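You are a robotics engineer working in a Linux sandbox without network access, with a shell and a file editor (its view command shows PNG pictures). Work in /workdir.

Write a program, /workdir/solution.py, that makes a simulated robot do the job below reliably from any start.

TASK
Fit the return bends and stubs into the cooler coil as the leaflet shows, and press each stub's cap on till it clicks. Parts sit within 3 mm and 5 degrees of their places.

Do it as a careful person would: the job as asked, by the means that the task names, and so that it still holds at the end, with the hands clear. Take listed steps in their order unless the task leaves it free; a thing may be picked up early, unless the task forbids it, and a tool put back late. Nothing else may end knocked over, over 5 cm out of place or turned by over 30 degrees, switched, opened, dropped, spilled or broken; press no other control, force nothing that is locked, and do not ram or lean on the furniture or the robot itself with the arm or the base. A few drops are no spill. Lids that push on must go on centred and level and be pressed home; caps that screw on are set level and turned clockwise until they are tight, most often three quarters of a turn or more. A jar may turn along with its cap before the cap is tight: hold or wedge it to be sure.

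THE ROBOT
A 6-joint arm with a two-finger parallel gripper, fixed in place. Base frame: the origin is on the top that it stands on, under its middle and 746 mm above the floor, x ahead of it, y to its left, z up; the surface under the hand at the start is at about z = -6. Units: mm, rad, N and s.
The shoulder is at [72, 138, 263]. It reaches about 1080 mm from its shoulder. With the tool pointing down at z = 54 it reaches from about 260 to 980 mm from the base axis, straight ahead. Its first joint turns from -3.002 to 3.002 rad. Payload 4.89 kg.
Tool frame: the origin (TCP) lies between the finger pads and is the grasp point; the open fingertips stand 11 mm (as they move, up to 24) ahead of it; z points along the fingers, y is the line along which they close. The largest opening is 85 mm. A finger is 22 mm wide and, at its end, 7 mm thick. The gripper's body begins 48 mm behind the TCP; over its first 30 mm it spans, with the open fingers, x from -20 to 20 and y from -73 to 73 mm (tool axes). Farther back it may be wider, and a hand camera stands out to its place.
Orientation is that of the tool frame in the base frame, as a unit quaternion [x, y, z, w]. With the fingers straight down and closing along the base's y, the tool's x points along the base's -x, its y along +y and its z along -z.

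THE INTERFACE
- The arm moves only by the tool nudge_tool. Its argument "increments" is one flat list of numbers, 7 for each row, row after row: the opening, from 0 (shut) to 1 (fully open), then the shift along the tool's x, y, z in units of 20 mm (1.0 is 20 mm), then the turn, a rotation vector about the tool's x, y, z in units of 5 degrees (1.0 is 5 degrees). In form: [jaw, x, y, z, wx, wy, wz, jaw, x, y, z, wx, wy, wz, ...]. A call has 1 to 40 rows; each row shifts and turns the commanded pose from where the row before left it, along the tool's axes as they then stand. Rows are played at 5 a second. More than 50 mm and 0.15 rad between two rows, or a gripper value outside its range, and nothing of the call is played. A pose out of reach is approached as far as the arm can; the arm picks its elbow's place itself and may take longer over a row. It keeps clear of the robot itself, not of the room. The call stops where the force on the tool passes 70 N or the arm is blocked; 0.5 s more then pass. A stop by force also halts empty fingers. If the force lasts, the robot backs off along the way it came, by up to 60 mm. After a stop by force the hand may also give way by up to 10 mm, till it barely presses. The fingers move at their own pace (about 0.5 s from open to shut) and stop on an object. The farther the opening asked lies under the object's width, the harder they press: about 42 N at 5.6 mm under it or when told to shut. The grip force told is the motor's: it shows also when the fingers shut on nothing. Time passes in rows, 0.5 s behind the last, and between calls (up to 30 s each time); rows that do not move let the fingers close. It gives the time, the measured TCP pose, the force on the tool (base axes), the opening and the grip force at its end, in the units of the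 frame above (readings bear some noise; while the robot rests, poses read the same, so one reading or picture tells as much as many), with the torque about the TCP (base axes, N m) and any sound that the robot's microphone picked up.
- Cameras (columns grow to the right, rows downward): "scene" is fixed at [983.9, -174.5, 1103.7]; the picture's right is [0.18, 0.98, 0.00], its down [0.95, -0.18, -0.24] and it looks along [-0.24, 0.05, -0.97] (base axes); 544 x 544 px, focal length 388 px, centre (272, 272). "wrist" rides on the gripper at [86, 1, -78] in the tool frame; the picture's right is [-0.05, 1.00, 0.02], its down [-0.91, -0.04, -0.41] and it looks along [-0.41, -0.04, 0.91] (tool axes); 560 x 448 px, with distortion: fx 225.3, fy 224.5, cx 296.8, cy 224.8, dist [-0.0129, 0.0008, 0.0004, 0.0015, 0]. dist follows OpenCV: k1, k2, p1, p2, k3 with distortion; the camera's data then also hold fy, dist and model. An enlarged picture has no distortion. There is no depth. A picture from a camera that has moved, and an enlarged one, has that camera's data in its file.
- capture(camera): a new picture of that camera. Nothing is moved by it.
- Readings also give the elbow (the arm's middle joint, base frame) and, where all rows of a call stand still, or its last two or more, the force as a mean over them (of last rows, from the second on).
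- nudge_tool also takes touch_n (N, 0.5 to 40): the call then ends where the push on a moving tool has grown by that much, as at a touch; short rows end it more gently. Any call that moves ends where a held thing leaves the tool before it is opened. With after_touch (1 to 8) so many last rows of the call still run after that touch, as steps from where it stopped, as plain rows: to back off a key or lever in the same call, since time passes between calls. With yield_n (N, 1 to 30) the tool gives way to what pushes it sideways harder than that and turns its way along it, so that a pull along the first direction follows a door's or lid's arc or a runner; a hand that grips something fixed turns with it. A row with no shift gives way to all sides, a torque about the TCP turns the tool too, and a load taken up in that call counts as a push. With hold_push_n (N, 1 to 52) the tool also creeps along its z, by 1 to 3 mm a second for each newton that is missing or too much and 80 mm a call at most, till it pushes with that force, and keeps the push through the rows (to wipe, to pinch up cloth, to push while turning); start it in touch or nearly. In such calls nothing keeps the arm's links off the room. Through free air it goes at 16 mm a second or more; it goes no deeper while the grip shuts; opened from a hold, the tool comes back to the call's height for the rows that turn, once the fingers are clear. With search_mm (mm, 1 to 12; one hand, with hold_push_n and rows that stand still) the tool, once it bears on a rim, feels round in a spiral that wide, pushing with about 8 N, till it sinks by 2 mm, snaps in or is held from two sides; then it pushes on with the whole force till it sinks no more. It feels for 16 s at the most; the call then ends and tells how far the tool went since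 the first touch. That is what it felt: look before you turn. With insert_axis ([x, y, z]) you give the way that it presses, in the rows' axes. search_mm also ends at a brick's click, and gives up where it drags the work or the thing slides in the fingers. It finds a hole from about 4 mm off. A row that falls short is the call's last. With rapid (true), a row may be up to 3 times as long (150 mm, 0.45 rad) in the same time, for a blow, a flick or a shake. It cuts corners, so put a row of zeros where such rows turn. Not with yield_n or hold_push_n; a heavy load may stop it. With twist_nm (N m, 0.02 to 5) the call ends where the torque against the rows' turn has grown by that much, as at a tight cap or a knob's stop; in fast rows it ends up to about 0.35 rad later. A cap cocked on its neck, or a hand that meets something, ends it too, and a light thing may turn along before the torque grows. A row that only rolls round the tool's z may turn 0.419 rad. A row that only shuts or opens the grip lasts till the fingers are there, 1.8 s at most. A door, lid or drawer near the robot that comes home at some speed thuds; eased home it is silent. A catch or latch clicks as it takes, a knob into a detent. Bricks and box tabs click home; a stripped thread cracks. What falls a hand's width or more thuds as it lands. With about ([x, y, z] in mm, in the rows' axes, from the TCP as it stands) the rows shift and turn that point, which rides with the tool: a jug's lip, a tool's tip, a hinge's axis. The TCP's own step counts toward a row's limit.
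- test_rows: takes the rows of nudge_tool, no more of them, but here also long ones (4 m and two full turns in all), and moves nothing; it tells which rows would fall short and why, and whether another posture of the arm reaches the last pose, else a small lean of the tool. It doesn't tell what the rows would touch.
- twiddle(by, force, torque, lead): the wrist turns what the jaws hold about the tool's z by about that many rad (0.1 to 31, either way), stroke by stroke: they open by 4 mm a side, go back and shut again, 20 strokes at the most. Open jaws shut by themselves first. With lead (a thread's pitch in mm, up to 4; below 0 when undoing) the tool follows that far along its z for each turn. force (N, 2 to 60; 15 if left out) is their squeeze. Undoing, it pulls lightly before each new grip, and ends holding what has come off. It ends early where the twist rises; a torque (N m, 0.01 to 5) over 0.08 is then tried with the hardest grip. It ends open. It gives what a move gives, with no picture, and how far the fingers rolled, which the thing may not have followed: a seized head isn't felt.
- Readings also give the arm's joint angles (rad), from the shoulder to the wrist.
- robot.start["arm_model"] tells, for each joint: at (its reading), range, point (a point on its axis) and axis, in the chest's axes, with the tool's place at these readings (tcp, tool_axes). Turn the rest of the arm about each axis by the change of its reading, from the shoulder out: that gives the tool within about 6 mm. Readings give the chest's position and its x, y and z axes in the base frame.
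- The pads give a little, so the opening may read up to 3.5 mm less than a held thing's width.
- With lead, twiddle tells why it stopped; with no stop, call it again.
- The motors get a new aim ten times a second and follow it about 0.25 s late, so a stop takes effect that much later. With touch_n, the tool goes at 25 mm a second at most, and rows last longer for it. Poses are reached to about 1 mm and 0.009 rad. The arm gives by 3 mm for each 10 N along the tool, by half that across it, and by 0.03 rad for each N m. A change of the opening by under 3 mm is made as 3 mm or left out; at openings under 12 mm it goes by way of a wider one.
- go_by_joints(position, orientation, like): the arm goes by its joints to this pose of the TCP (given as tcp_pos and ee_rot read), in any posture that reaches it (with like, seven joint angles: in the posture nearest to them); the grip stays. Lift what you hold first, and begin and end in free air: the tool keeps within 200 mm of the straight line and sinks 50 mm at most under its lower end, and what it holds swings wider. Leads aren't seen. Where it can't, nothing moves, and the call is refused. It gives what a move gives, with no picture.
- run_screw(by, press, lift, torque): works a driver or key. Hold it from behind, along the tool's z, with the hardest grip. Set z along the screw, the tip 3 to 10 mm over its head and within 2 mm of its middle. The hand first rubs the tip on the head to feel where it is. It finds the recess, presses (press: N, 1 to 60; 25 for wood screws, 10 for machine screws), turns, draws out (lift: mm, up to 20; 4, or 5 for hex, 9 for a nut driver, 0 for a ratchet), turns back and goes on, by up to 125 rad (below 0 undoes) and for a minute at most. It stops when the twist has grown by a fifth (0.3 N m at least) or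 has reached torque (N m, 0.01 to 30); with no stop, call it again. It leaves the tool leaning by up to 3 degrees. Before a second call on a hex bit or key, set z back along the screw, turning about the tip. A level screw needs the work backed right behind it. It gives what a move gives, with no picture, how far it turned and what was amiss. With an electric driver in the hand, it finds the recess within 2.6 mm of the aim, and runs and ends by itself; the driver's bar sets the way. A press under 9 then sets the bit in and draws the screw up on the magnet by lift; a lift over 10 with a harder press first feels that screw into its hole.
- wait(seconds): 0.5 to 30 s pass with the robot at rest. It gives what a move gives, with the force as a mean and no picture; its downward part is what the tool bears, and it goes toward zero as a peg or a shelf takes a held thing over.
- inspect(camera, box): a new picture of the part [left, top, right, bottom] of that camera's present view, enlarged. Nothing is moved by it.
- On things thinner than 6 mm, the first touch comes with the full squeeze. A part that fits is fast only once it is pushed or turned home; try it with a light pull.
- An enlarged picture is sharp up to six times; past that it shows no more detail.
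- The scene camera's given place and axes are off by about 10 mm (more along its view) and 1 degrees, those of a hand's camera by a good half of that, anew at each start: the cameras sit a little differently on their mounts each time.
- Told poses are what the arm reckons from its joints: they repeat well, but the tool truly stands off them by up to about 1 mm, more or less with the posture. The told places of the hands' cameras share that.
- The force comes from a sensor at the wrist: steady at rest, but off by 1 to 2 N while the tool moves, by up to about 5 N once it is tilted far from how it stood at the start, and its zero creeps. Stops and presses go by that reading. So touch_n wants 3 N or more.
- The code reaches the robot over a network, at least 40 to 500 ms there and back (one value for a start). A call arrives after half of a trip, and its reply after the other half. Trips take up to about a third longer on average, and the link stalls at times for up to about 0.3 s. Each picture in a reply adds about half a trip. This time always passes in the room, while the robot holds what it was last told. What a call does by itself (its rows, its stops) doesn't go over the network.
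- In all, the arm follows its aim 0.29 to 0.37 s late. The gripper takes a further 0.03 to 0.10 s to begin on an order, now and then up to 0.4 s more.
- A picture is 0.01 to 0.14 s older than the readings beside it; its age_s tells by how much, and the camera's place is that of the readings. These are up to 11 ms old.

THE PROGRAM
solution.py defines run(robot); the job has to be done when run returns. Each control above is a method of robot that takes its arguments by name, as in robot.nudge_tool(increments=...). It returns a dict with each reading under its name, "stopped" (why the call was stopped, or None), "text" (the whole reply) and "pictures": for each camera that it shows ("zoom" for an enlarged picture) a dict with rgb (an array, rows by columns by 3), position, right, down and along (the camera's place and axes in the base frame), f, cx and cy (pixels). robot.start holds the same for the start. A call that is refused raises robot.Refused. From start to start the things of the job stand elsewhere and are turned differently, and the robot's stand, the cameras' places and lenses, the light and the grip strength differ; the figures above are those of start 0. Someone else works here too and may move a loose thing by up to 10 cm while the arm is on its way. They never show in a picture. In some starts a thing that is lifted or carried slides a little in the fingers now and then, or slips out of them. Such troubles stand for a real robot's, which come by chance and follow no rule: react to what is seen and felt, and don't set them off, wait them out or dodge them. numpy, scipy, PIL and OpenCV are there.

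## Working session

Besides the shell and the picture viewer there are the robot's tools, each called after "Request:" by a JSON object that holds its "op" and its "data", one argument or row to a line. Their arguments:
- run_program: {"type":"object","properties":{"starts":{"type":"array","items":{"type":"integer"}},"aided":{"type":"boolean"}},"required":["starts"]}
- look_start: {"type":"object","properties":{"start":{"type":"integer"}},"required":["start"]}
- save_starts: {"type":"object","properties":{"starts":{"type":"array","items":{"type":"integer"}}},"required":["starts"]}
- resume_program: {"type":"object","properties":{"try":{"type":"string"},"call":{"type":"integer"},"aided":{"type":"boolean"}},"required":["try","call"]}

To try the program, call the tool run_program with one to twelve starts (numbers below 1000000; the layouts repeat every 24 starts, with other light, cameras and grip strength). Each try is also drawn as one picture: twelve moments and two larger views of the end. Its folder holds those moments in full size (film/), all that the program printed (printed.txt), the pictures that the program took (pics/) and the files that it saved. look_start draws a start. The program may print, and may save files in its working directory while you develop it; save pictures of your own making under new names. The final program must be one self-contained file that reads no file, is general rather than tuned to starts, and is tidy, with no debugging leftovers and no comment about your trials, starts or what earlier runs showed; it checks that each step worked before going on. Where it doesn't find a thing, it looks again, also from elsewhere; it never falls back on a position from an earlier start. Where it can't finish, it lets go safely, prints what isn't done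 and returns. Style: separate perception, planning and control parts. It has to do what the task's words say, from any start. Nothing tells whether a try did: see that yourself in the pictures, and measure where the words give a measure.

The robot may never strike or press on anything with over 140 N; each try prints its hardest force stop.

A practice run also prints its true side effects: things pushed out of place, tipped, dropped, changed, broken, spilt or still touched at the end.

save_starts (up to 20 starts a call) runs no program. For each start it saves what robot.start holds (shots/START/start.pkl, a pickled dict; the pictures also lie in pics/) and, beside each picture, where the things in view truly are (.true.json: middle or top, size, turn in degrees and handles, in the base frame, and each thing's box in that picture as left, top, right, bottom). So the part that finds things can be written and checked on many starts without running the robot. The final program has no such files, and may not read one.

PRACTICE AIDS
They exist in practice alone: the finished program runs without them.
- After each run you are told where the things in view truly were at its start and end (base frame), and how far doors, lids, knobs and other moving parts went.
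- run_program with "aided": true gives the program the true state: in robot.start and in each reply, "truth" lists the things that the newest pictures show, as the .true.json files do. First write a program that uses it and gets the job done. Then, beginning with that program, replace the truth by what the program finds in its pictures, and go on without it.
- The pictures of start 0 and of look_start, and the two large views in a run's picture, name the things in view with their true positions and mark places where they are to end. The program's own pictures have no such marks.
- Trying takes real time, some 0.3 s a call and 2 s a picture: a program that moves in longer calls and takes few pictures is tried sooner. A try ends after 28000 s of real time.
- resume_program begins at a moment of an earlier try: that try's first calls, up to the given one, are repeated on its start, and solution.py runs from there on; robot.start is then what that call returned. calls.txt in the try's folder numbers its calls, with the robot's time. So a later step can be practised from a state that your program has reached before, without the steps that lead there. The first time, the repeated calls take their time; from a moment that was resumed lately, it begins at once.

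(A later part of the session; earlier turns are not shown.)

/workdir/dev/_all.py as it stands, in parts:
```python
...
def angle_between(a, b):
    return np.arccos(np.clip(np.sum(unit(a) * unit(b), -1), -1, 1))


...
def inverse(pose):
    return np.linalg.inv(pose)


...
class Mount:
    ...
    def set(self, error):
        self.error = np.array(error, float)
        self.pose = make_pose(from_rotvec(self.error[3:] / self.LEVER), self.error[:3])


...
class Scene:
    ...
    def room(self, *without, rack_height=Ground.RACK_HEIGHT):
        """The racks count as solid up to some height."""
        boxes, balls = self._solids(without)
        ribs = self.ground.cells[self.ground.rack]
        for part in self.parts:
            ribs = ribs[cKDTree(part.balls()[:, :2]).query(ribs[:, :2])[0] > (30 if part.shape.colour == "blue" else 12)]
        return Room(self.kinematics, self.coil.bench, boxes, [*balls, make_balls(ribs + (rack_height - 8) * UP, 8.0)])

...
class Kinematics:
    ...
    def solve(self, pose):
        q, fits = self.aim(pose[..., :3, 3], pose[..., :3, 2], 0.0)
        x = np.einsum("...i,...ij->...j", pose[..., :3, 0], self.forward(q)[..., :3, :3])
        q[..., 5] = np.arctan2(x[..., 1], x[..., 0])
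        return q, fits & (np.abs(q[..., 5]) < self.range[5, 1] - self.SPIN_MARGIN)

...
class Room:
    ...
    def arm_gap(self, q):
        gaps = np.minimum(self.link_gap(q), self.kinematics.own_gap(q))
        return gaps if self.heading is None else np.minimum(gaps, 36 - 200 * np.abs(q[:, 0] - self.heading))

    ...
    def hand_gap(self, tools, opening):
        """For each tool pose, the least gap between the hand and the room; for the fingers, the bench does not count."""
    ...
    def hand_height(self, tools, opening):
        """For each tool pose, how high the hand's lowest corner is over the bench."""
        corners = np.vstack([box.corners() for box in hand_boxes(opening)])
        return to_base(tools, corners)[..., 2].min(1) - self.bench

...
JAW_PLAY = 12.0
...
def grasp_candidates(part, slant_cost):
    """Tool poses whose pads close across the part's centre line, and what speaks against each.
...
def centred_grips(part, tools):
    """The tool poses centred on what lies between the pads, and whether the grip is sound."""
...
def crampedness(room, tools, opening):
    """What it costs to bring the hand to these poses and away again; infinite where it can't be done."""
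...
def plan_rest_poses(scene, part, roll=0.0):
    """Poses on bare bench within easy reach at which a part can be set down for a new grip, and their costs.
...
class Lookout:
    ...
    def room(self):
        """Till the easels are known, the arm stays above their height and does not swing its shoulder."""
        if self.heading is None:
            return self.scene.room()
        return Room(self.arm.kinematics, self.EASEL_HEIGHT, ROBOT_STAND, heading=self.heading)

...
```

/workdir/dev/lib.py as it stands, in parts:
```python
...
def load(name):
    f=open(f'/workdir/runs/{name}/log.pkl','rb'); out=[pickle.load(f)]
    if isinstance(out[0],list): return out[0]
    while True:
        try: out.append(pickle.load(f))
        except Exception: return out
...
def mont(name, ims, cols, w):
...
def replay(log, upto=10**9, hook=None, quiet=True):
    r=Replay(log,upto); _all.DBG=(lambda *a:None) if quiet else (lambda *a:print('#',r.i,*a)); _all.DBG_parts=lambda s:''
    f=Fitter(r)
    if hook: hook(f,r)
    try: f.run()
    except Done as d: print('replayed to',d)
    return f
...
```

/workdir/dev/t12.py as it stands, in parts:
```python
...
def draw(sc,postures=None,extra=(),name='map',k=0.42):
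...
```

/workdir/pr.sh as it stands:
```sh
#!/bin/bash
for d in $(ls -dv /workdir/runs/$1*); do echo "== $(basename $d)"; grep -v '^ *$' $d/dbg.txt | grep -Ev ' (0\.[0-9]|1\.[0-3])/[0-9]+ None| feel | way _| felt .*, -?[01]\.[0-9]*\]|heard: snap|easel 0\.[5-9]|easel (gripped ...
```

Request:
{"op": "run_program", "data": {
  "starts": [129,130,131,132,135,136,137,140,143,122],
  "aided": true
}}

```text
start 129: the program ran to its end; ended at 1036 s after 725 calls; force stops 0; side effects: none; picture: runs/024_start129/film.png
truly, at the start (base frame, mm): long return bend middle [693.0, -467.0, 30.0], turned -176.0 degrees; short return bend middle [390.0, -216.0, 27.0], turned -2.0 degrees; short return bend middle [295.0, -272.0, 27.0], turned 172.0 degrees; short return bend middle [327.0, -200.0, 27.0], turned -88.0 degrees; long return bend middle [823.0, -166.0, 27.0], turned -6.0 degrees; short return bend middle [326.0, -517.0, 32.0], turned 179.0 degrees; short return bend middle [401.0, -526.0, 27.0], turned -130.0 degrees; short return bend middle [64.0, -409.0, 27.0], turned 96.0 degrees; long return bend middle [732.0, -242.0, 27.0], turned 39.0 degrees; short copper stub middle [795.0, -279.0, 29.0], turned -133.0 degrees; long copper stub middle [877.0, -415.0, 49.0], turned 84.0 degrees; red stub cap middle [617.0, -228.0, 7.0], turned -11.0 degrees; blue stub cap middle [592.0, -167.0, 7.0], turned -12.0 degrees; coil leaflet middle [481.0, -36.0, 130.0], turned -2.0 degrees
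truly, at the end (base frame, mm): long return bend middle [536.0, -435.0, 109.0], turned 136.0 degrees; short return bend middle [583.0, -310.0, 109.0], turned 2.0 degrees; short return bend middle [609.0, -384.0, 109.0], turned 91.0 degrees; short return bend middle [488.0, -461.0, 109.0], turned 1.0 degrees; long return bend middle [486.0, -387.0, 109.0], turned -134.0 degrees; short return bend middle [560.0, -385.0, 109.0], turned 92.0 degrees; short return bend middle [412.0, -389.0, 109.0], turned -89.0 degrees; short return bend middle [484.0, -313.0, 109.0], turned -178.0 degrees; long return bend middle [435.0, -339.0, 109.0], turned -44.0 degrees; short copper stub middle [414.0, -463.0, 111.0], turned -163.0 degrees; long copper stub middle [611.0, -459.0, 126.0], turned 83.0 degrees; red stub cap middle [414.0, -463.0, 137.0], turned -3.0 degrees; blue stub cap middle [611.0, -459.0, 167.0], turned -118.0 degrees

start 130: the program ran to its end; ended at 3010 s after 1744 calls; force stops 0; side effects: none; picture: runs/024_start130/film.png
truly, at the start (base frame, mm): long return bend middle [438.0, 32.0, 18.0], turned 13.0 degrees; short return bend middle [898.0, -145.0, 18.0], turned -46.0 degrees; short return bend middle [718.0, -339.0, 21.0], turned 55.0 degrees; short return bend middle [811.0, -516.0, 18.0], turned 48.0 degrees; long return bend middle [456.0, -91.0, 18.0], turned -16.0 degrees; short return bend middle [682.0, -253.0, 18.0], turned 45.0 degrees; short return bend middle [674.0, 53.0, 18.0], turned 174.0 degrees; short return bend middle [595.0, -281.0, 18.0], turned 33.0 degrees; long return bend middle [289.0, -28.0, 18.0], turned 98.0 degrees; short copper stub middle [572.0, 118.0, 20.0], turned 18.0 degrees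; long copper stub middle [365.0, 229.0, 39.0], turned -120.0 degrees; red stub cap middle [485.0, -193.0, 0.0], turned 9.0 degrees; blue stub cap middle [524.0, -252.0, 0.0], turned -121.0 degrees; bend rack middle [414.0, 180.0, 0.0], turned 135.0 degrees; coil leaflet middle [365.0, -349.0, 126.0], turned 134.0 degrees
truly, at the end (base frame, mm): long return bend middle [638.0, -166.0, 95.0], turned -91.0 degrees; short return bend middle [758.0, -295.0, 18.0], turned -36.0 degrees; short return bend middle [560.0, -15.0, 95.0], turned -137.0 degrees; short return bend middle [707.0, -399.0, 0.0], turned 46.0 degrees; long return bend middle [640.0, -100.0, 95.0], turned -2.0 degrees; short return bend middle [691.0, -52.0, 95.0], turned -46.0 degrees; short return bend middle [589.0, -148.0, 95.0], turned 133.0 degrees; short return bend middle [525.0, -80.0, 95.0], turned -47.0 degrees; long return bend middle [642.0, -34.0, 95.0], turned 88.0 degrees; short copper stub middle [739.0, -103.0, 98.0], turned 3.0 degrees; long copper stub middle [611.0, 33.0, 112.0], turned -149.0 degrees; red stub cap middle [739.0, -103.0, 122.0], turned -20.0 degrees; blue stub cap middle [611.0, 33.0, 150.0], turned -140.0 degrees

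start 131: the program ran to its end; ended at 946 s after 679 calls; force stops 0; side effects: none; picture: runs/024_start131/film.png
truly, at the start (base frame, mm): long return bend middle [403.0, -114.0, 29.0], turned 119.0 degrees; short return bend middle [310.0, 115.0, 24.0], turned 9.0 degrees; short return bend middle [824.0, 271.0, 29.0], turned 126.0 degrees; short return bend middle [856.0, 436.0, 27.0], turned 30.0 degrees; long return bend middle [456.0, 280.0, 24.0], turned -100.0 degrees; short return bend middle [375.0, 95.0, 24.0], turned 51.0 degrees; short return bend middle [578.0, -90.0, 24.0], turned -121.0 degrees; short return bend middle [285.0, -14.0, 24.0], turned -13.0 degrees; long return bend middle [401.0, -4.0, 27.0], turned -65.0 degrees; short copper stub middle [639.0, 437.0, 27.0], turned -79.0 degrees; long copper stub middle [407.0, -62.0, 46.0], turned -152.0 degrees; red stub cap middle [682.0, 228.0, 6.0], turned -132.0 degrees; blue stub cap middle [535.0, 256.0, 6.0], turned 44.0 degrees; coil leaflet middle [283.0, 322.0, 123.0], turned 42.0 degrees
truly, at the end (base frame, mm): long return bend middle [558.0, 91.0, 104.0], turned 93.0 degrees; short return bend middle [504.0, 139.0, 104.0], turned 48.0 degrees; short return bend middle [637.0, 181.0, 104.0], turned 138.0 degrees; short return bend middle [606.0, 145.0, 104.0], turned -42.0 degrees; long return bend middle [490.0, 87.0, 104.0], turned -177.0 degrees; short return bend middle [568.0, 210.0, 104.0], turned 48.0 degrees; short return bend middle [510.0, 37.0, 104.0], turned 138.0 degrees; short return bend middle [611.0, 44.0, 104.0], turned 49.0 degrees; long return bend middle [625.0, 95.0, 104.0], turned 3.0 degrees; short copper stub middle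 [564.0, -10.0, 106.0], turned -124.0 degrees; long copper stub middle [691.0, 133.0, 121.0], turned -122.0 degrees; red stub cap middle [564.0, -10.0, 131.0], turned -14.0 degrees; blue stub cap middle [691.0, 133.0, 160.0], turned 88.0 degrees

start 132: the program ran to its end; ended at 1240 s after 807 calls; force stops 0; side effects: none; picture: runs/024_start132/film.png
truly, at the start (base frame, mm): long return bend middle [1071.0, -32.0, 23.0], turned 44.0 degrees; short return bend middle [361.0, -593.0, 23.0], turned 65.0 degrees; short return bend middle [560.0, -593.0, 23.0], turned 28.0 degrees; short return bend middle [509.0, -378.0, 28.0], turned 48.0 degrees; long return bend middle [931.0, -144.0, 28.0], turned -37.0 degrees; short return bend middle [393.0, -271.0, 23.0], turned -68.0 degrees; short return bend middle [563.0, -443.0, 28.0], turned 51.0 degrees; short return bend middle [490.0, -512.0, 28.0], turned 53.0 degrees; long return bend middle [915.0, -220.0, 28.0], turned -124.0 degrees; short copper stub middle [822.0, -364.0, 25.0], turned -165.0 degrees; long copper stub middle [967.0, -96.0, 45.0], turned 138.0 degrees; red stub cap middle [877.0, -283.0, 5.0], turned 127.0 degrees; blue stub cap middle [645.0, -126.0, 5.0], turned 32.0 degrees; bend rack middle [495.0, -464.0, 6.0], turned 49.0 degrees
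truly, at the end (base frame, mm): long return bend middle [680.0, -306.0, 101.0], turned 84.0 degrees; short return bend middle [636.0, -251.0, 101.0], turned 39.0 degrees; short return bend middle [772.0, -231.0, 101.0], turned -50.0 degrees; short return bend middle [735.0, -261.0, 101.0], turned -51.0 degrees; long return bend middle [614.0, -299.0, 101.0], turned -6.0 degrees; short return bend middle [725.0, -360.0, 101.0], turned 39.0 degrees; short return bend middle [626.0, -350.0, 101.0], turned 129.0 degrees; short return bend middle [708.0, -191.0, 101.0], turned -141.0 degrees; long return bend middle [747.0, -312.0, 101.0], turned 174.0 degrees; short copper stub middle [671.0, -405.0, 103.0], turned 30.0 degrees; long copper stub middle [816.0, -286.0, 118.0], turned 123.0 degrees; red stub cap middle [671.0, -405.0, 128.0], turned -91.0 degrees; blue stub cap middle [816.0, -286.0, 156.0], turned 45.0 degrees

start 135: the program ran to its end; ended at 1176 s after 774 calls; force stops 0; side effects: none; picture: runs/024_start135/film.png
truly, at the start (base frame, mm): long return bend middle [800.0, 202.0, 17.0], turned -135.0 degrees; short return bend middle [295.0, -439.0, 17.0], turned -9.0 degrees; short return bend middle [466.0, -249.0, 17.0], turned -42.0 degrees; short return bend middle [522.0, -381.0, 22.0], turned -135.0 degrees; long return bend middle [1108.0, 28.0, 17.0], turned -40.0 degrees; short return bend middle [528.0, -187.0, 17.0], turned 67.0 degrees; short return bend middle [780.0, -324.0, 17.0], turned -15.0 degrees; short return bend middle [360.0, -284.0, 17.0], turned 43.0 degrees; long return bend middle [1077.0, -60.0, 17.0], turned -155.0 degrees; short copper stub middle [926.0, 162.0, 19.0], turned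 -28.0 degrees; long copper stub middle [945.0, 1.0, 38.0], turned 170.0 degrees; red stub cap middle [571.0, -130.0, -1.0], turned -177.0 degrees; blue stub cap middle [808.0, 73.0, -1.0], turned -23.0 degrees; coil leaflet middle [435.0, -15.0, 125.0], turned 48.0 degrees; bend rack middle [517.0, -436.0, 0.0], turned 41.0 degrees
truly, at the end (base frame, mm): long return bend middle [627.0, -215.0, 94.0], turned 177.0 degrees; short return bend middle [713.0, -103.0, 94.0], turned 43.0 degrees; short return bend middle [645.0, -166.0, 94.0], turned 43.0 degrees; short return bend middle [777.0, -138.0, 94.0], turned -47.0 degrees; long return bend middle [692.0, -217.0, 94.0], turned -92.0 degrees; short return bend middle [743.0, -170.0, 94.0], turned 133.0 degrees; short return bend middle [642.0, -264.0, 94.0], turned -47.0 degrees; short return bend middle [740.0, -268.0, 94.0], turned -137.0 degrees; long return bend middle [758.0, -219.0, 94.0], turned 178.0 degrees; short copper stub middle [689.0, -316.0, 96.0], turned -73.0 degrees; long copper stub middle [825.0, -189.0, 110.0], turned 156.0 degrees; red stub cap middle [689.0, -316.0, 120.0], turned -179.0 degrees; blue stub cap middle [825.0, -189.0, 148.0], turned -54.0 degrees

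start 136: the program ran to its end; ended at 1518 s after 924 calls; force stops 0; side effects: coil stub0 on the floor; picture: runs/024_start136/film.png
truly, at the start (base frame, mm): long return bend middle [1026.0, 187.0, 23.0], turned -25.0 degrees; short return bend middle [362.0, 17.0, 23.0], turned -155.0 degrees; short return bend middle [306.0, -53.0, 23.0], turned -53.0 degrees; short return bend middle [366.0, -204.0, 28.0], turned -17.0 degrees; long return bend middle [467.0, 19.0, 23.0], turned -78.0 degrees; short return bend middle [194.0, -127.0, 23.0], turned -131.0 degrees; short return bend middle [631.0, -208.0, 23.0], turned -138.0 degrees; short return bend middle [370.0, -369.0, 23.0], turned 36.0 degrees; long return bend middle [793.0, 225.0, 23.0], turned 44.0 degrees; short copper stub middle [803.0, -40.0, 26.0], turned 43.0 degrees; long copper stub middle [918.0, 154.0, 45.0], turned -8.0 degrees; red stub cap middle [592.0, 208.0, 4.0], turned 112.0 degrees; blue stub cap middle [734.0, 245.0, 4.0], turned 166.0 degrees; coil leaflet middle [421.0, 278.0, 135.0], turned 37.0 degrees
truly, at the end (base frame, mm): long return bend middle [549.0, -39.0, 104.0], turned -6.0 degrees; short return bend middle [713.0, 30.0, 104.0], turned 129.0 degrees; short return bend middle [648.0, 72.0, 104.0], turned 39.0 degrees; short return bend middle [664.0, -103.0, 104.0], turned -141.0 degrees; long return bend middle [686.0, -53.0, 104.0], turned -6.0 degrees; short return bend middle [572.0, 11.0, 104.0], turned 39.0 degrees; short return bend middle [561.0, -92.0, 104.0], turned -52.0 degrees; short return bend middle [675.0, 0.0, 104.0], turned 129.0 degrees; long return bend middle [618.0, -46.0, 104.0], turned -96.0 degrees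; short copper stub middle [821.0, -214.0, -736.0], turned -103.0 degrees; long copper stub middle [759.0, -26.0, 121.0], turned -28.0 degrees; red stub cap middle [592.0, 208.0, 4.0], turned 112.0 degrees; blue stub cap middle [759.0, -26.0, 161.0], turned 136.0 degrees

start 137: the program ran to its end; ended at 1239 s after 840 calls; force stops 0; side effects: none; picture: runs/024_start137/film.png
truly, at the start (base frame, mm): long return bend middle [485.0, 312.0, 17.0], turned -30.0 degrees; short return bend middle [1046.0, -286.0, 17.0], turned -51.0 degrees; short return bend middle [911.0, -74.0, 17.0], turned 111.0 degrees; short return bend middle [760.0, -319.0, 17.0], turned 61.0 degrees; long return bend middle [710.0, 104.0, 17.0], turned 145.0 degrees; short return bend middle [895.0, -194.0, 22.0], turned -160.0 degrees; short return bend middle [637.0, -306.0, 17.0], turned -139.0 degrees; short return bend middle [767.0, -380.0, 17.0], turned -136.0 degrees; long return bend middle [406.0, -45.0, 17.0], turned -134.0 degrees; short copper stub middle [513.0, 80.0, 20.0], turned 70.0 degrees; long copper stub middle [397.0, 222.0, 38.0], turned 125.0 degrees; red stub cap middle [372.0, 44.0, -1.0], turned 0.0 degrees; blue stub cap middle [610.0, -203.0, -1.0], turned -77.0 degrees; bend rack middle [434.0, 183.0, 0.0], turned 132.0 degrees
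truly, at the end (base frame, mm): long return bend middle [660.0, 34.0, 95.0], turned -88.0 degrees; short return bend middle [614.0, -84.0, 95.0], turned -43.0 degrees; short return bend middle [546.0, -20.0, 95.0], turned 137.0 degrees; short return bend middle [710.0, 19.0, 95.0], turned 137.0 degrees; long return bend middle [663.0, -32.0, 95.0], turned -178.0 degrees; short return bend middle [577.0, 48.0, 95.0], turned -133.0 degrees; short return bend middle [714.0, -80.0, 95.0], turned -133.0 degrees; short return bend middle [611.0, 16.0, 95.0], turned -133.0 degrees; long return bend middle [665.0, -99.0, 95.0], turned 92.0 degrees; short copper stub middle [762.0, -29.0, 97.0], turned 88.0 degrees; long copper stub middle [625.0, 99.0, 111.0], turned 109.0 degrees; red stub cap middle [762.0, -29.0, 122.0], turned 1.0 degrees; blue stub cap middle [625.0, 99.0, 150.0], turned -75.0 degrees

start 140: the program ran to its end; ended at 1245 s after 802 calls; force stops 0; side effects: none; picture: runs/024_start140/film.png
truly, at the start (base frame, mm): long return bend middle [915.0, -103.0, 28.0], turned -164.0 degrees; short return bend middle [354.0, -390.0, 23.0], turned -64.0 degrees; short return bend middle [568.0, -204.0, 23.0], turned 45.0 degrees; short return bend middle [655.0, -390.0, 23.0], turned -61.0 degrees; long return bend middle [720.0, 10.0, 23.0], turned 75.0 degrees; short return bend middle [415.0, -609.0, 23.0], turned -54.0 degrees; short return bend middle [345.0, -499.0, 23.0], turned 116.0 degrees; short return bend middle [427.0, -185.0, 23.0], turned -177.0 degrees; long return bend middle [870.0, 138.0, 23.0], turned 159.0 degrees; short copper stub middle [858.0, -162.0, 30.0], turned -151.0 degrees; long copper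 stub middle [973.0, -44.0, 45.0], turned 164.0 degrees; red stub cap middle [970.0, 130.0, 5.0], turned 25.0 degrees; blue stub cap middle [823.0, 34.0, 5.0], turned -38.0 degrees; coil leaflet middle [406.0, -11.0, 121.0], turned 46.0 degrees; die set leaflet middle [217.0, 505.0, 121.0], turned -141.0 degrees
truly, at the end (base frame, mm): long return bend middle [620.0, -246.0, 102.0], turned 180.0 degrees; short return bend middle [637.0, -197.0, 102.0], turned 44.0 degrees; short return bend middle [705.0, -130.0, 102.0], turned -135.0 degrees; short return bend middle [637.0, -297.0, 102.0], turned -46.0 degrees; long return bend middle [754.0, -248.0, 102.0], turned -1.0 degrees; short return bend middle [738.0, -197.0, 102.0], turned -46.0 degrees; short return bend middle [771.0, -164.0, 102.0], turned 134.0 degrees; short return bend middle [737.0, -298.0, 102.0], turned -136.0 degrees; long return bend middle [687.0, -247.0, 102.0], turned 90.0 degrees; short copper stub middle [687.0, -347.0, 104.0], turned -73.0 degrees; long copper stub middle [822.0, -215.0, 118.0], turned 149.0 degrees; red stub cap middle [687.0, -347.0, 129.0], turned 27.0 degrees; blue stub cap middle [822.0, -215.0, 157.0], turned -8.0 degrees

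start 143: the program ran to its end; ended at 1213 s after 729 calls; force stops 0; side effects: none; picture: runs/024_start143/film.png
truly, at the start (base frame, mm): long return bend middle [379.0, 877.0, 17.0], turned -167.0 degrees; short return bend middle [259.0, 203.0, 17.0], turned 5.0 degrees; short return bend middle [211.0, 305.0, 17.0], turned -168.0 degrees; short return bend middle [532.0, 145.0, 17.0], turned -84.0 degrees; long return bend middle [482.0, 776.0, 17.0], turned 103.0 degrees; short return bend middle [238.0, 130.0, 17.0], turned 70.0 degrees; short return bend middle [441.0, 14.0, 17.0], turned 48.0 degrees; short return bend middle [511.0, 356.0, 17.0], turned 80.0 degrees; long return bend middle [211.0, 506.0, 17.0], turned 143.0 degrees; short copper stub middle [199.0, 616.0, 19.0], turned -96.0 degrees; long copper stub middle [354.0, 776.0, 38.0], turned -176.0 degrees; red stub cap middle [205.0, 386.0, -2.0], turned 23.0 degrees; blue stub cap middle [148.0, 781.0, -2.0], turned 60.0 degrees; bend rack middle [353.0, 702.0, -1.0], turned 108.0 degrees; bend rack middle [417.0, 158.0, -1.0], turned 95.0 degrees
truly, at the end (base frame, mm): long return bend middle [332.0, 367.0, 94.0], turned -130.0 degrees; short return bend middle [304.0, 411.0, 94.0], turned 95.0 degrees; short return bend middle [369.0, 487.0, 94.0], turned -176.0 degrees; short return bend middle [365.0, 534.0, 94.0], turned 5.0 degrees; long return bend middle [375.0, 417.0, 94.0], turned -40.0 degrees; short return bend middle [444.0, 423.0, 94.0], turned -85.0 degrees; short return bend middle [297.0, 504.0, 94.0], turned 94.0 degrees; short return bend middle [381.0, 347.0, 94.0], turned 5.0 degrees; long return bend middle [418.0, 468.0,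 94.0], turned 50.0 degrees; short copper stub middle [451.0, 353.0, 97.0], turned -126.0 degrees; long copper stub middle [435.0, 540.0, 111.0], turned 169.0 degrees; red stub cap middle [451.0, 353.0, 121.0], turned 137.0 degrees; blue stub cap middle [435.0, 540.0, 149.0], turned -28.0 degrees

start 122: the program ran to its end; ended at 997 s after 716 calls; force stops 0; side effects: none; picture: runs/024_start122/film.png
truly, at the start (base frame, mm): long return bend middle [888.0, -59.0, 22.0], turned 127.0 degrees; short return bend middle [356.0, -285.0, 19.0], turned -162.0 degrees; short return bend middle [546.0, -455.0, 24.0], turned -124.0 degrees; short return bend middle [326.0, -583.0, 19.0], turned -130.0 degrees; long return bend middle [564.0, -91.0, 19.0], turned 86.0 degrees; short return bend middle [461.0, -447.0, 24.0], turned -142.0 degrees; short return bend middle [583.0, -176.0, 19.0], turned -150.0 degrees; short return bend middle [245.0, -411.0, 19.0], turned -11.0 degrees; long return bend middle [1086.0, -51.0, 19.0], turned 36.0 degrees; short copper stub middle [747.0, -65.0, 22.0], turned 137.0 degrees; long copper stub middle [969.0, -108.0, 42.0], turned 119.0 degrees; red stub cap middle [1009.0, -20.0, 0.0], turned -154.0 degrees; blue stub cap middle [696.0, -87.0, 0.0], turned 11.0 degrees; coil leaflet middle [403.0, -1.0, 116.0], turned 42.0 degrees; bend rack middle [489.0, -469.0, 0.0], turned 55.0 degrees
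truly, at the end (base frame, mm): long return bend middle [738.0, -302.0, 102.0], turned 176.0 degrees; short return bend middle [717.0, -353.0, 102.0], turned -139.0 degrees; short return bend middle [724.0, -248.0, 102.0], turned 131.0 degrees; short return bend middle [762.0, -215.0, 102.0], turned -49.0 degrees; long return bend middle [668.0, -297.0, 102.0], turned 86.0 degrees; short return bend middle [694.0, -175.0, 102.0], turned 40.0 degrees; short return bend middle [611.0, -345.0, 102.0], turned 130.0 degrees; short return bend middle [619.0, -240.0, 102.0], turned 40.0 degrees; long return bend middle [597.0, -291.0, 102.0], turned 176.0 degrees; short copper stub middle [660.0, -402.0, 104.0], turned 113.0 degrees; long copper stub middle [811.0, -272.0, 119.0], turned 105.0 degrees; red stub cap middle [660.0, -402.0, 130.0], turned 130.0 degrees; blue stub cap middle [811.0, -272.0, 160.0], turned 57.0 degrees
```

```bash
cd /workdir; grep -h ^cpu runs/024*/dbg.txt | tr '\n' ';'; echo; ./pr.sh 024_start130 70; ./pr.sh 024_start136 30
```

```text
cpu 82 calls 716 MB 307;cpu 90 calls 725 MB 310;cpu 466 calls 1744 MB 302;cpu 85 calls 679 MB 308;cpu 106 calls 807 MB 311;cpu 119 calls 774 MB 305;cpu 184 calls 924 MB 313;cpu 114 calls 840 MB 307;cpu 161 calls 802 MB 307;cpu 110 calls 729 MB 574;
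== 024_start130
#41 easel 0.46 [86.13, -711.1, 6.3]
#197 plan long bend [288, -28, 17] 1.7/30 1.2/30
#212 set down [307.6, 346.72, 18.84]
#222 examined long bend [306.73, 348.04, 17.65] 0.98 tilt 0.07 moved 3.09
   #386 [] stopped in row 11: the held thing left the tool [628.5, -364.4, 66.7]
#397 rescan [628, -364, 66] [3, 6, 1, 1, 1, 1]short bend[ 658 -393    0] m0.97 t90
   #415 [] stopped in row 13: the held thing left the tool [712.6, -284.4, 85.8]
#426 rescan [712, -284, 85] [3, 5, 1, 1, 1, 1]short bend[ 658 -393    0] m0.97 t90
#471 examined short bend [658.64, -393.13, -1.38] 0.98 tilt 91.4 moved 0.8
#471 plan short bend [658, -393, -1] None None
#484 set down [627.53, -313.75, -1.31]
#498 examined short bend [627.13, -313.6, -1.61] 0.98 tilt 91.5 moved 1.11
#498 plan short bend [627, -313, -1] None None
#510 set down [706.84, -387.06, -1.21]
#524 examined short bend [706.89, -386.76, -1.32] 0.97 tilt 91.3 moved 0.98
#524 plan short bend [706, -386, -1] None None
#537 set down [627.1, -314.24, -0.99]
#551 examined short bend [627.57, -313.94, -1.35] 0.98 tilt 91.2 moved 1.03
#551 plan short bend [627, -313, -1] None None
#568 set down [707.1, -400.22, -1.08]
#582 examined short bend [706.68, -399.8, -1.38] 0.97 tilt 91.13 moved 1.49
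#582 plan short bend [706, -399, -1] None None
#597 set down [706.68, -400.16, -1.56]
#611 examined short bend [706.22, -399.73, -1.06] 0.97 tilt 91.08 moved 1.29
#611 plan short bend [706, -399, -1] None None
#627 set down [737.46, -445.83, -0.89]
#641 examined short bend [737.29, -445.75, -0.96] 0.95 tilt 90.76 moved 0.75
#641 plan short bend [737, -445, 0] None None
   #652 [] stopped in row 5: the held thing left the tool [758.5, -435.1, 42.0]
Looking again: the short bend slipped out of the fingers.
#664 rescan [758, -435, 42] [3, 5, 1, 2, 1, 1]short bend[ 735 -445    0] m0.92 t89 short stub[ 775 -308   28] m0.58 t3
#676 examined short bend [735.07, -444.87, -1.33] 0.97 tilt 91.38 moved 1.2
#676 plan short bend [735, -444, -1] None None
#688 set down [626.7, -314.34, -0.96]
#702 examined short bend [626.81, -314.08, -1.11] 0.98 tilt 91.5 moved 0.71
#711 rescan [775, -308, 28] [3, 5, 1, 2, 1, 1]short bend[ 627 -314    0] m0.98 t90 short stub[ 776 -308   25] m0.53 t16
#723 examined short bend [626.59, -313.72, -0.85] 0.98 tilt 91.64 moved 1.35
#732 rescan [776, -308, 25] [3, 5, 1, 2, 1, 1]short bend[ 626 -313    0] m0.98 t91 short stub[ 776 -308   25] m0.46 t16
#744 examined short bend [626.4, -313.67, -0.96] 0.98 tilt 91.42 moved 0.37
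#753 rescan [776, -308, 25] [3, 5, 1, 2, 1, 1]short bend[ 626 -313    0] m0.98 t91 short stub[ 776 -308   25] m0.46 t16
#765 examined short bend [626.53, -314.13, -0.99] 0.98 tilt 91.7 moved 0.51
#774 rescan [776, -308, 25] [3, 5, 1, 3, 1, 1]short bend[ 626 -314    0] m0.98 t91 short stub[ 740 -285   17] m0.51 t5 short stub[ 776 -308   25] m0.4
#786 examined short bend [626.52, -313.69, -0.92] 0.98 tilt 91.96 moved 0.5
#795 rescan [776, -308, 25] [3, 5, 1, 2, 1, 1]short bend[ 627 -314    0] m0.98 t90 short stub[ 776 -308   25] m0.46 t16
#807 examined short bend [626.67, -313.64, -0.95] 0.98 tilt 91.53 moved 1.55
#807 plan short bend [626, -313, 0] None None
#827 set down [627.47, -314.9, -0.87]
#841 examined short bend [627.6, -315.29, -1.06] 0.97 tilt 91.01 moved 1.14
#850 rescan [776, -308, 25] [3, 5, 1, 1, 1, 1]short bend[ 628 -315    0] m0.98 t89
#862 examined short bend [627.2, -315.11, -1.02] 0.98 tilt 91.78 moved 2.12
#862 plan short bend [627, -315, -1] None None
#879 set down [626.87, -314.41, -0.81]
#893 examined short bend [626.63, -313.91, -0.94] 0.98 tilt 91.39 moved 1.36
#893 plan short bend [626, -313, 0] None None
#906 set down [627.35, -313.87, -0.56]
#920 examined short bend [626.85, -313.46, -1.33] 0.98 tilt 91.36 moved 1.44
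#920 plan short bend [626, -313, -1] None None
#932 set down [626.72, -314.12, -0.74]
#946 examined short bend [626.82, -313.65, -1.15] 0.98 tilt 91.5 moved 1.15
#946 plan short bend [626, -313, -1] None None
#960 set down [707.23, -400.3, -0.84]
#974 examined short bend [706.93, -400.36, -1.18] 0.97 tilt 91.14 moved 0.83
#974 plan short bend [706, -400, -1] None None
#989 set down [699.75, -392.96, -0.91]
#1003 examined short bend [699.3, -392.6, -1.05] 0.97 tilt 91.59 moved 1.75
#1003 plan short bend [699, -392, -1] None None
#1015 set down [707.26, -400.1, -0.95]
#1029 examined short bend [706.66, -399.22, -1.09] 0.97 tilt 91.82 moved 1.43
#1029 plan short bend [706, -399, -1] None None
#1043 set down [627.23, -314.47, -0.3]
== 024_start136
#164 plan long bend [1025, 185, 23] None None
#182 shift easel 0 [483.46, 194.06, -3.34, 0.64, 439.28] (array([463.57, 230.35,  -3.34,   0.5 , 439.28]), True)
   #395 [] stopped in row 6: the held thing left the tool [365.2, -204.5, 80.8]
Looking again: the short bend slipped out of the fingers.
#487 plan short bend [193, -127, 23] 2.7/52 1.4/38
#509 set down [270.73, -366.35, 24.74]
#598 confirm: unseen
#601 confirm: unseen
   #602 ['heard: thud'] stopped in row 9: the held thing left the tool [701.1, -117.3, 208.9]
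   #603 ['heard: thud']  [701.0, -117.3, 208.9]
#612 rescan [701, -117, 208] [3, 6, 1, 0, 1, 2]blue cap[ 573 -238    4] m0.52 t0
#624 examined long stub [918.67, 152.6, 44.48] 0.77 tilt 1.42 moved 0.88
#697 survey [3, 6, 1, 0, 1, 2]blue cap[ 573 -238    4] m0.50 t0
#745 survey [3, 6, 1, 0, 1, 1]
#793 survey [3, 6, 1, 0, 1, 1]
#841 survey [3, 6, 1, 0, 1, 1]
Not fitted: short stub, red cap
```

```bash
cd /workdir && sed -n '/^def fingertip/,/^class Kinematics/p' dev/src/40_arm.py | head -50; sed -n '/^class Room/,/^def plan_viewpoint/p' dev/src/40_arm.py; cat dev/t12.py | head -30
```

```text
def fingertip(opening):
    """How far the fingertips stand ahead of the TCP; they swing on a 57 mm link."""
    return np.sqrt(57.0 ** 2 - (opening / 2 - 6.3) ** 2) - 33.0


def gripper_boxes(opening, tool=np.eye(4)):
    """The two pads first, then the rest of the fingers and the gripper's body."""
    w, tip = opening / 2, fingertip(opening)
    fingers = [((-11, w, tip - 38), (11, w + 7, tip)),
               ((-8, w + 7, tip - 30), (8, w + 14, tip - 5)),
               ((-14, w + 3, tip - 42), (14, w + 21, tip - 30)),
               ((-19, w, -48), (19, min(w + 36, 73), tip - 42))]
    boxes = [Box(tool, np.multiply(low, (1, side, 1)), np.multiply(high, (1, side, 1)))
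             for low, high in fingers for side in (1, -1)]
    return boxes + [Box(tool, (-20, -73, -78), (20, 73, -48))]


def hand_boxes(opening):
    """The gripper with its housing and the camera, in the tool frame."""
    return gripper_boxes(opening) + [Box(np.eye(4), (-52, -60, -145), (45, 60, -78)),
                                     Box(np.eye(4), (45, -30, -125), (112, 30, -64))]


class Kinematics:
class Room:
    """What the robot has to keep clear of: the bench, boxes, and balls (x, y, z, radius).

    With a heading, the first joint has to stay near that angle.
    """

    def __init__(self, kinematics, bench, boxes=(), balls=(), heading=None):
        self.kinematics, self.bench, self.heading = kinematics, bench, heading
        self.boxes, self.balls = list(boxes), joined(balls)
        self.tree = cKDTree(self.balls[:, :3])
        self.spikes = joined([self.balls, *(make_balls(box.edge_points(12.0), 0) for box in self.boxes)])
        self.spike_tree = cKDTree(self.spikes[:, :3])

    def distance(self, points, bench=True, balls=True):
        d = points[..., 2] - self.bench if bench else np.full(points.shape[:-1], 1e3)
        for box in self.boxes:
            d = np.minimum(d, box.distance(points))
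        if balls and len(self.balls):
            gap, index = self.tree.query(points, distance_upper_bound=120)
            d = np.minimum(d, gap - self.balls[index % len(self.balls), 3])
        return d

    def link_gap(self, q):
        """For each row of joints, the least gap between the links and the room.

        The shoulder keeps to one circle and has no way round an easel's corner, so its gap counts for more.
        """
        gaps = []
        for index, (frames, box) in enumerate(self.kinematics.links(q)):
            corner_gaps = self.distance(to_base(frames, box.corners()), bench=index > 1, balls=False)
            gap = np.minimum(corner_gaps.min(1), box_gaps(frames, box, self.spikes))
            gaps.append(gap - self.kinematics.padding if index else np.interp(gap, (-30, -12, 2, 5, 12), (-30, 6, 12, 22, 60)))
        return np.min(gaps, 0)

    def arm_gap(self, q):
        gaps = np.minimum(self.link_gap(q), self.kinematics.own_gap(q))
        return gaps if self.heading is None else np.minimum(gaps, 36 - 200 * np.abs(q[:, 0] - self.heading))

    def swing_gap(self, start, headings):
        """The least gap of the raised arm on its swing from one heading to each of some others."""
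        steps = np.arange(0, 4, 0.04)
        right, left = (np.minimum.accumulate(self.arm_gap(raised_joints(start + side * steps))) for side in (-1, 1))
        return np.interp(headings - start, np.append(-steps[::-1], steps), np.append(right[::-1], left))

    def hand_gap(self, tools, opening):
        """For each tool pose, the least gap between the hand and the room; for the fingers, the bench does not count."""
        gaps = np.full(len(tools), 60.0)
        for index, box in enumerate(hand_boxes(opening)):
            gaps = np.minimum(gaps, self.distance(to_base(tools, box.corners()), bench=index > 7, balls=False).min(1))
            if len(self.spikes):
                poses = tools @ box.pose
                near = cKDTree(poses[:, :3, 3]).sparse_distance_matrix(
                    self.spike_tree, norm(box.half) + 36, output_type="ndarray")
                i, spikes = near["i"], self.spikes[near["j"]]
                local = np.einsum("ni,nij->nj", spikes[:, :3] - poses[i, :3, 3], poses[i, :3, :3])
                np.minimum.at(gaps, i, box_distance(local, box.half) - spikes[:, 3])
        return gaps

    def hand_height(self, tools, opening):
        """For each tool pose, how high the hand's lowest corner is over the bench."""
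        corners = np.vstack([box.corners() for box in hand_boxes(opening)])
        return to_base(tools, corners)[..., 2].min(1) - self.bench

    def gap(self, q, opening, load=None):
        """The least gap of arm, hand and load (balls in the tool frame) for each row of joints."""
        tools = self.kinematics.forward(q)
        gaps = [self.arm_gap(q), self.hand_gap(tools, opening), self.hand_height(tools, opening)]
        if load is not None:
            gaps.append((self.distance(to_base(tools, load[:, :3])) - load[:, 3]).min(1))
        return np.min(gaps, 0)


def raised_joints(heading, lean=-0.15):
    return np.column_stack(np.broadcast_arrays(heading, lean, 1.35 - lean, 1.35, np.pi / 2, 0.0))


def joint_line(kinematics, first, last, step=12.0):
    """Joints along the TCP's straight way between two (place, direction, spin)."""
    count = max(norm(np.subtract(last[0], first[0])) / step, angle_between(first[1], last[1]) / 0.04,
                abs(last[2] - first[2]) / 0.04)
    places, directions, spins = (np.linspace(a, b, int(count) + 2) for a, b in zip(first, last))
    outward = places[:, :2] - kinematics.shoulder[:2]
    least = min(norm(outward[0]), norm(outward[-1]), 380.0)
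    places[:, :2] += unit(outward) * np.maximum(least - norm(outward), 0)[:, None]
    return kinematics.aim(places, unit(directions), spins)[0]


class Trip:
    """A move between two rows of joints. Its ways keep a margin, which may shrink toward cramped ends."""

    def __init__(self, room, start, goal, opening, load=None):
        self.room, self.kinematics, self.opening, self.load = room, room.kinematics, opening, load
        self.end_joints = ends = np.array([start, goal])
        self.ends = [(pose[:3, 3], pose[:3, 2], q[5]) for pose, q in zip(self.kinematics.forward(ends), ends)]
        self.end_gaps = room.gap(ends, opening, load)

    def _joints(self, route):
        return np.vstack([joint_line(self.kinematics, u, v) for u, v in zip(route, route[1:])])

    def _margins(self, path, margin):
        places = self.kinematics.forward(path)[:, :3, 3]
        near_ends = [gap - 2 + 0.1 * norm(places - end[0]) for gap, end in zip(self.end_gaps, self.ends)]
        return np.minimum(margin, np.min(near_ends, 0))

    def _clear(self, path, margin):
        return self.room.gap(path, self.opening, self.load) >= self._margins(path, margin)

    def way(self, risk=None):
        """Joints of a clear way, or None; with risk(places), of a low one if there is one."""
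        path = self._low_way(risk) if risk else None
        for find, margin in ((self._plain_way, 22), (self._plain_way, 12), (self._round_way, 18),
                             (self._plain_way, 5), (self._round_way, 6)):
            if path is None:
                if risk or margin != 22: DBG("way", find.__name__, margin)
                path = find(margin)
        return path

    def _plain_way(self, margin):
        """The lowest way up, across and down."""
        a, b = self.ends
        top = max(a[0][2], b[0][2])
        routes = [[a, b]] if norm(a[0] - b[0]) < 220 else []
        for height in [top] + [h for h in (110, 160, 210, 260, 320, 380, 450, 520) if h > top]:
            routes.append([a, ([*a[0][:2], height], *a[1:]), ([*b[0][:2], height], *b[1:]), b])
        return next((path for path in map(self._joints, routes) if self._clear(path, margin).all()), None)

    def _advance(self, first, last, margin):
        """The clear stretch of the joints' straight way, and whether that is all of it."""
        path = np.linspace(first, last, int(np.abs(last - first) @ (50, 50, 35, 20, 15, 10)) + 2)[1:]
        poses = self.kinematics.forward(path)
        again, fits = self.kinematics.aim(poses[:, :3, 3], poses[:, :3, 2], path[:, 5])
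        to_ends = norm(path[:, None] - self.end_joints).min(1)
        good = self._clear(path, margin) & ((fits & (norm(again - path) < 0.01)) | (to_ends < 0.15))
        good &= poses[:, 2, 3] > min(120, self.ends[0][0][2], self.ends[1][0][2]) - 5
        return path[np.cumprod(good) > 0], good.all()

    def _round_way(self, margin):
        """A way round what is in between, from two trees of clear stretches that grow out of the ends till they meet."""
        generator = np.random.default_rng(0)
        low, high = self.end_joints.min(0), self.end_joints.max(0)
        trees = [[q[None]] for q in self.end_joints]
        for count in range(500):
            target = generator.uniform([low[0], -0.3, 0.7, -0.6, 1.1, low[5]], [high[0], 0.9, 2.4, 0.6, 2.0, high[5]])
            target[3] += target[1] + target[2]
            target += generator.random() * (self.end_joints[count % 2] - target)
            for tree in trees[::1 - 2 * (count % 2)]:
                branch = min(tree, key=lambda branch: norm((branch[-1] - target) * (3, 3, 2, 1, 1, 0.5)))
                stretch, met = self._advance(branch[-1], target, margin)
                if not len(stretch):
                    break
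                tree.append(np.vstack([branch, stretch]))
                target = stretch[-1]
            if met:
                return self._shortened(np.vstack([trees[0][-1], trees[1][-1][::-1]]), margin, generator)
        return None

    def _shortened(self, path, margin, generator):
        for _ in range(40):
            i, j = np.sort(generator.integers(len(path), size=2))
            stretch, whole = self._advance(path[i], path[j], margin)
            if whole:
                path = np.vstack([path[:i + 1], stretch, path[j + 1:]])
        return path

    def _attitudes(self, spots):
        """The tool's direction and spin over some spots, by how far along the trip they lie."""
        a, b = self.ends
        gone, left = norm(spots - a[0][:2]), norm(spots - b[0][:2])
        shares = ramp(gone / (gone + left + 1e-6), 0.1, 0.85)
        return unit(a[1] + np.outer(shares, b[1] - a[1])), a[2] + shares * (b[2] - a[2])

    def _lowest(self, spots):
        """The TCP's lowest clear height over some spots; inf where there is none."""
        directions, spins = self._attitudes(spots)
        heights, clear = np.full(len(spots), self.room.bench + 25), np.zeros(len(spots), bool)
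        while len(left := np.flatnonzero(~clear & (heights < 330))):
            q, fits = self.kinematics.aim(np.column_stack([spots, heights])[left], directions[left], spins[left])
            lack = self._margins(q, 14.0) - self.room.gap(q, self.opening, self.load)
            clear[left] = fits & (lack <= 0)
            heights[left] += np.where(clear[left], 0, np.maximum(lack + 6, np.where(fits, 0, 40)))
        return np.where(clear, heights, np.inf)

    def _low_way(self, risk):
        """The way that hugs what lies under it and has the least sum of risk."""
        a, b = self.ends
        ends = np.array([a[0][:2], b[0][:2]])
        spots = ends.mean(0) + level_grid(*[np.arange(-600, 601, 36)] * 2, 0).reshape(-1, 3)[:, :2]
        spots = np.vstack([ends, spots[norm(spots[:, None] - ends).sum(1) < norm(ends[0] - ends[1]) + 260]])
        heights = np.concatenate([[a[0][2], b[0][2]], self._lowest(spots[2:])])
        places = np.column_stack([spots, heights])[np.isfinite(heights)]
        i, j = cKDTree(places[:, :2]).query_pairs(55, output_type="ndarray").T
        risks = risk(places)
        graph = csr_matrix(((risks[i] + risks[j]) * norm(places[i] - places[j]), (i, j)), (len(places),) * 2)
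        onward = dijkstra(graph, False, 1, return_predecessors=True)[1]
        if onward[0] < 0 or norm(ends[0] - ends[1]) < 60:
            return None
        chain = [0]
        while chain[-1] != 1:
            chain.append(onward[chain[-1]])
        spots = np.vstack([np.linspace(places[u, :2], places[v, :2], 4)[1:] for u, v in zip(chain, chain[1:])])
        spots = np.vstack([ends[0], ndimage.gaussian_filter1d(spots, 1.5, 0, mode="nearest"), ends[1]])
        heights = self._lowest(spots)
        heights[[0, -1]] = a[0][2], b[0][2]
        if not np.isfinite(heights).all():
            return None
        heights = ndimage.minimum_filter1d(ndimage.maximum_filter1d(heights, 9), 7)
        path = self._joints([a, *zip(np.column_stack([spots, heights]), *self._attitudes(spots)), b])
        return path if self._clear(path, 5).all() else None


def fall_risk(scene, places):
    """How bad a fall from these places would be: the bench ends close before the coil; coil and racks are cramped."""
    local = to_local(scene.coil.pose, places)
    scatter = 30 + 0.6 * (places[:, 2] - scene.coil.bench)
    over_coil = ramp(box_distance(local[:, :2], (127, 105)), 45, 0)
    over_rack = ramp(cKDTree(scene.ground.cells[scene.ground.rack, :2]).query(places[:, :2])[0], 45, 10)
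    return 0.06 + np.exp(-(local[:, 1] + 150) / scatter) + (0.12 + 0.04 * len(scene.seated)) * over_coil + 0.08 * over_rack


def tool_axes(direction, yaw):
    """Tool axes with the fingers along a direction, leant there from straight down at a yaw."""
    direction, yaw = np.broadcast_arrays(direction, np.asarray(yaw)[..., None])
    lean = unit(np.cross(-UP, direction)) * angle_between(-UP, direction)[..., None]
    return from_rotvec(lean.reshape(-1, 3)).reshape(lean.shape + (3,)) @ turn(2, yaw[..., 0]) @ TOOL_DOWN


def cone(leans, count):
    """Directions that lean from straight down by the given angles, all round."""
    return np.vstack([circle(np.sin(lean), count if np.sin(lean) > 1e-6 else 1) - np.cos(lean) * UP for lean in leans])


def plan_viewpoint(room, camera, joints, opening, target, radius, eyes, costs, spin=None):
import sys,time; sys.path.insert(0,'/workdir/dev')
from lib import *
def scene_of(n):
    D=pickle.load(open(f'/workdir/dev/scenes/{n}.pkl','rb')); sc=Scene(Kinematics(D['start']),Coil(*D['coil']))
    sc.easels=[Leaflet(*e) for e in D['easels']]; sc.ground.cells,sc.ground.bare,sc.ground.rack=D['cells'],D['bare'],D['rack']
    sc.parts=[Part([k for k in sc.kit.shapes if k.name==nm][0],p,1.) for nm,p,m in D['parts']]
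    sc.steps=plan_seats(sc.coil,sc.kit,*D['leaf'])
    return sc
def draw(sc,postures=None,extra=(),name='map',k=0.42):
    im=np.full((640,900,3),255,np.uint8)
    px=lambda p:(int(450-k*p[1]),int(500-k*p[0]))
    for c,b,r in zip(sc.ground.cells,sc.ground.bare,sc.ground.rack): cv2.circle(im,px(c),2,(200,255,200) if b else (150,150,255) if r else (200,200,200),-1)
    def box(b,col,f=np.eye(4)):
        cv2.polylines(im,[cv2.convexHull(np.array([px(c) for c in to_base(f,b.corners())]))],True,col,1)
    for b in ROBOT_STAND+sc.coil.boxes(): box(b,(0,0,0))
    for e in sc.easels:
        for b in e.boxes()[:2]: box(b,(255,0,0))
        cv2.line(im,*map(px,e.top_edge()),(255,0,0),3)
    for e in extra:
        for b in e.boxes()[:2]: box(b,(255,0,255))
    for p in sc.parts:
        for b in p.balls(): cv2.circle(im,px(b),3,(200,100,0),-1)
    if postures is not None:
        for fr,b in sc.kinematics.links(postures):
            for f in fr: box(b,(0,0,255),f)
    if name: save(name,im)
    return im
if __name__=='__main__':
    ims=[]
    for n in sys.argv[1:]:
```

```bash
cd /workdir/dev && cat > t33.py <<'E'
from lib import *
import _all as M
# replay RUN to call K and keep the scene
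log=load(sys.argv[1]); f=replay(log,int(sys.argv[2])); pickle.dump((f.scene,f.steps,f.held,f.arm.joints,f.arm.pose),open(f'st_{sys.argv[1]}_{sys.argv[2]}.pkl','wb'))
E
(OMP_NUM_THREADS=1 python t33.py 024_start130 524 & OMP_NUM_THREADS=1 python t33.py 024_start136 601; wait)
cat > t34.py <<'E'
from t12 import *
sc,steps,held,q,pose=pickle.load(open('st_024_start130_524.pkl','rb'))
part=[p for p in sc.parts if p.tilt>1][0]; room=sc.room(part); print(sc.coil.scale,room.bench,part.foot,part.pose[:3,2]); room.bench=np.clip(part.foot,room.bench-2,room.bench)
picks,costs=grasp_candidates(part,0.6); rel=np.degrees(angle_between(picks[:,:3,2],-part.pose[:3,2])); k=rel<63.2; picks=picks[k]; rel=rel[k]
op=2*part.shape.radius+JAW_PLAY
tools,sound=centred_grips(part,picks); j,fits=sc.kinematics.solve(tools)
c=[sound,room.hand_height(tools,op)>1.2,room.hand_gap(tools,op)>1.5,fits,room.arm_gap(j)>3,np.isfinite(crampedness(room,tools,op))]
print(len(picks),np.cumprod(c,0).sum(1)); ok=np.all(c[:3],0); print(sorted(set(rel[ok].round())), sorted(set(rel[np.all(c,0)].round())))
goals,gc=plan_rest_poses(sc,part,0); print(goals[::16,:3,3])
ih=inverse(tools[ok])@part.pose; P=(goals[:,None]@inverse(ih)).reshape(-1,4,4); j,fits=sc.kinematics.solve(P)
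c=[room.hand_height(P,op)>1.2,room.hand_gap(P,op)>1.5,fits,room.arm_gap(j)>3,np.isfinite(crampedness(room,P,op))]
print(len(P),np.cumprod(c,0).sum(1), sorted(set(np.tile(rel[ok],len(goals))[np.all(c,0)].round())))
a=draw(sc,name=None)
sc,steps,held,q,pose=pickle.load(open('st_024_start136_601.pkl','rb')); b=draw(sc,name=None)
mont('map',[a[60:560,250:850],b[:500,150:750]],2,600)
E
OMP_NUM_THREADS=1 python t34.py
```

```text
Looking again: the short bend slipped out of the fingers.
replayed to 602
Looking again: the arm stopped on its way (stopped in row 11: the held thing left the tool; the commanded pose is now the measured one).
Looking again: the arm stopped on its way (stopped in row 13: the held thing left the tool; the commanded pose is now the measured one).
replayed to 525
0.9303657717264691 -7.694486792666311 -9.208091806340027 [-0.71  0.7  -0.02]
2872 [540  12  12   4   1   0]
[np.float64(46.0), np.float64(53.0), np.float64(56.0)] []
[[ 706.81 -399.89   -7.69]
 [ 627.17 -314.18   -7.69]
 [ 754.89 -478.07   -7.69]
 [ 449.5  -122.99   -7.69]
 [ 493.72   40.96   -7.69]
 [ 381.64  -63.19   -7.69]
 [ 228.42  273.58   -7.69]]
1344 [448 244 136  62  49] [np.float64(53.0), np.float64(56.0)]
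```

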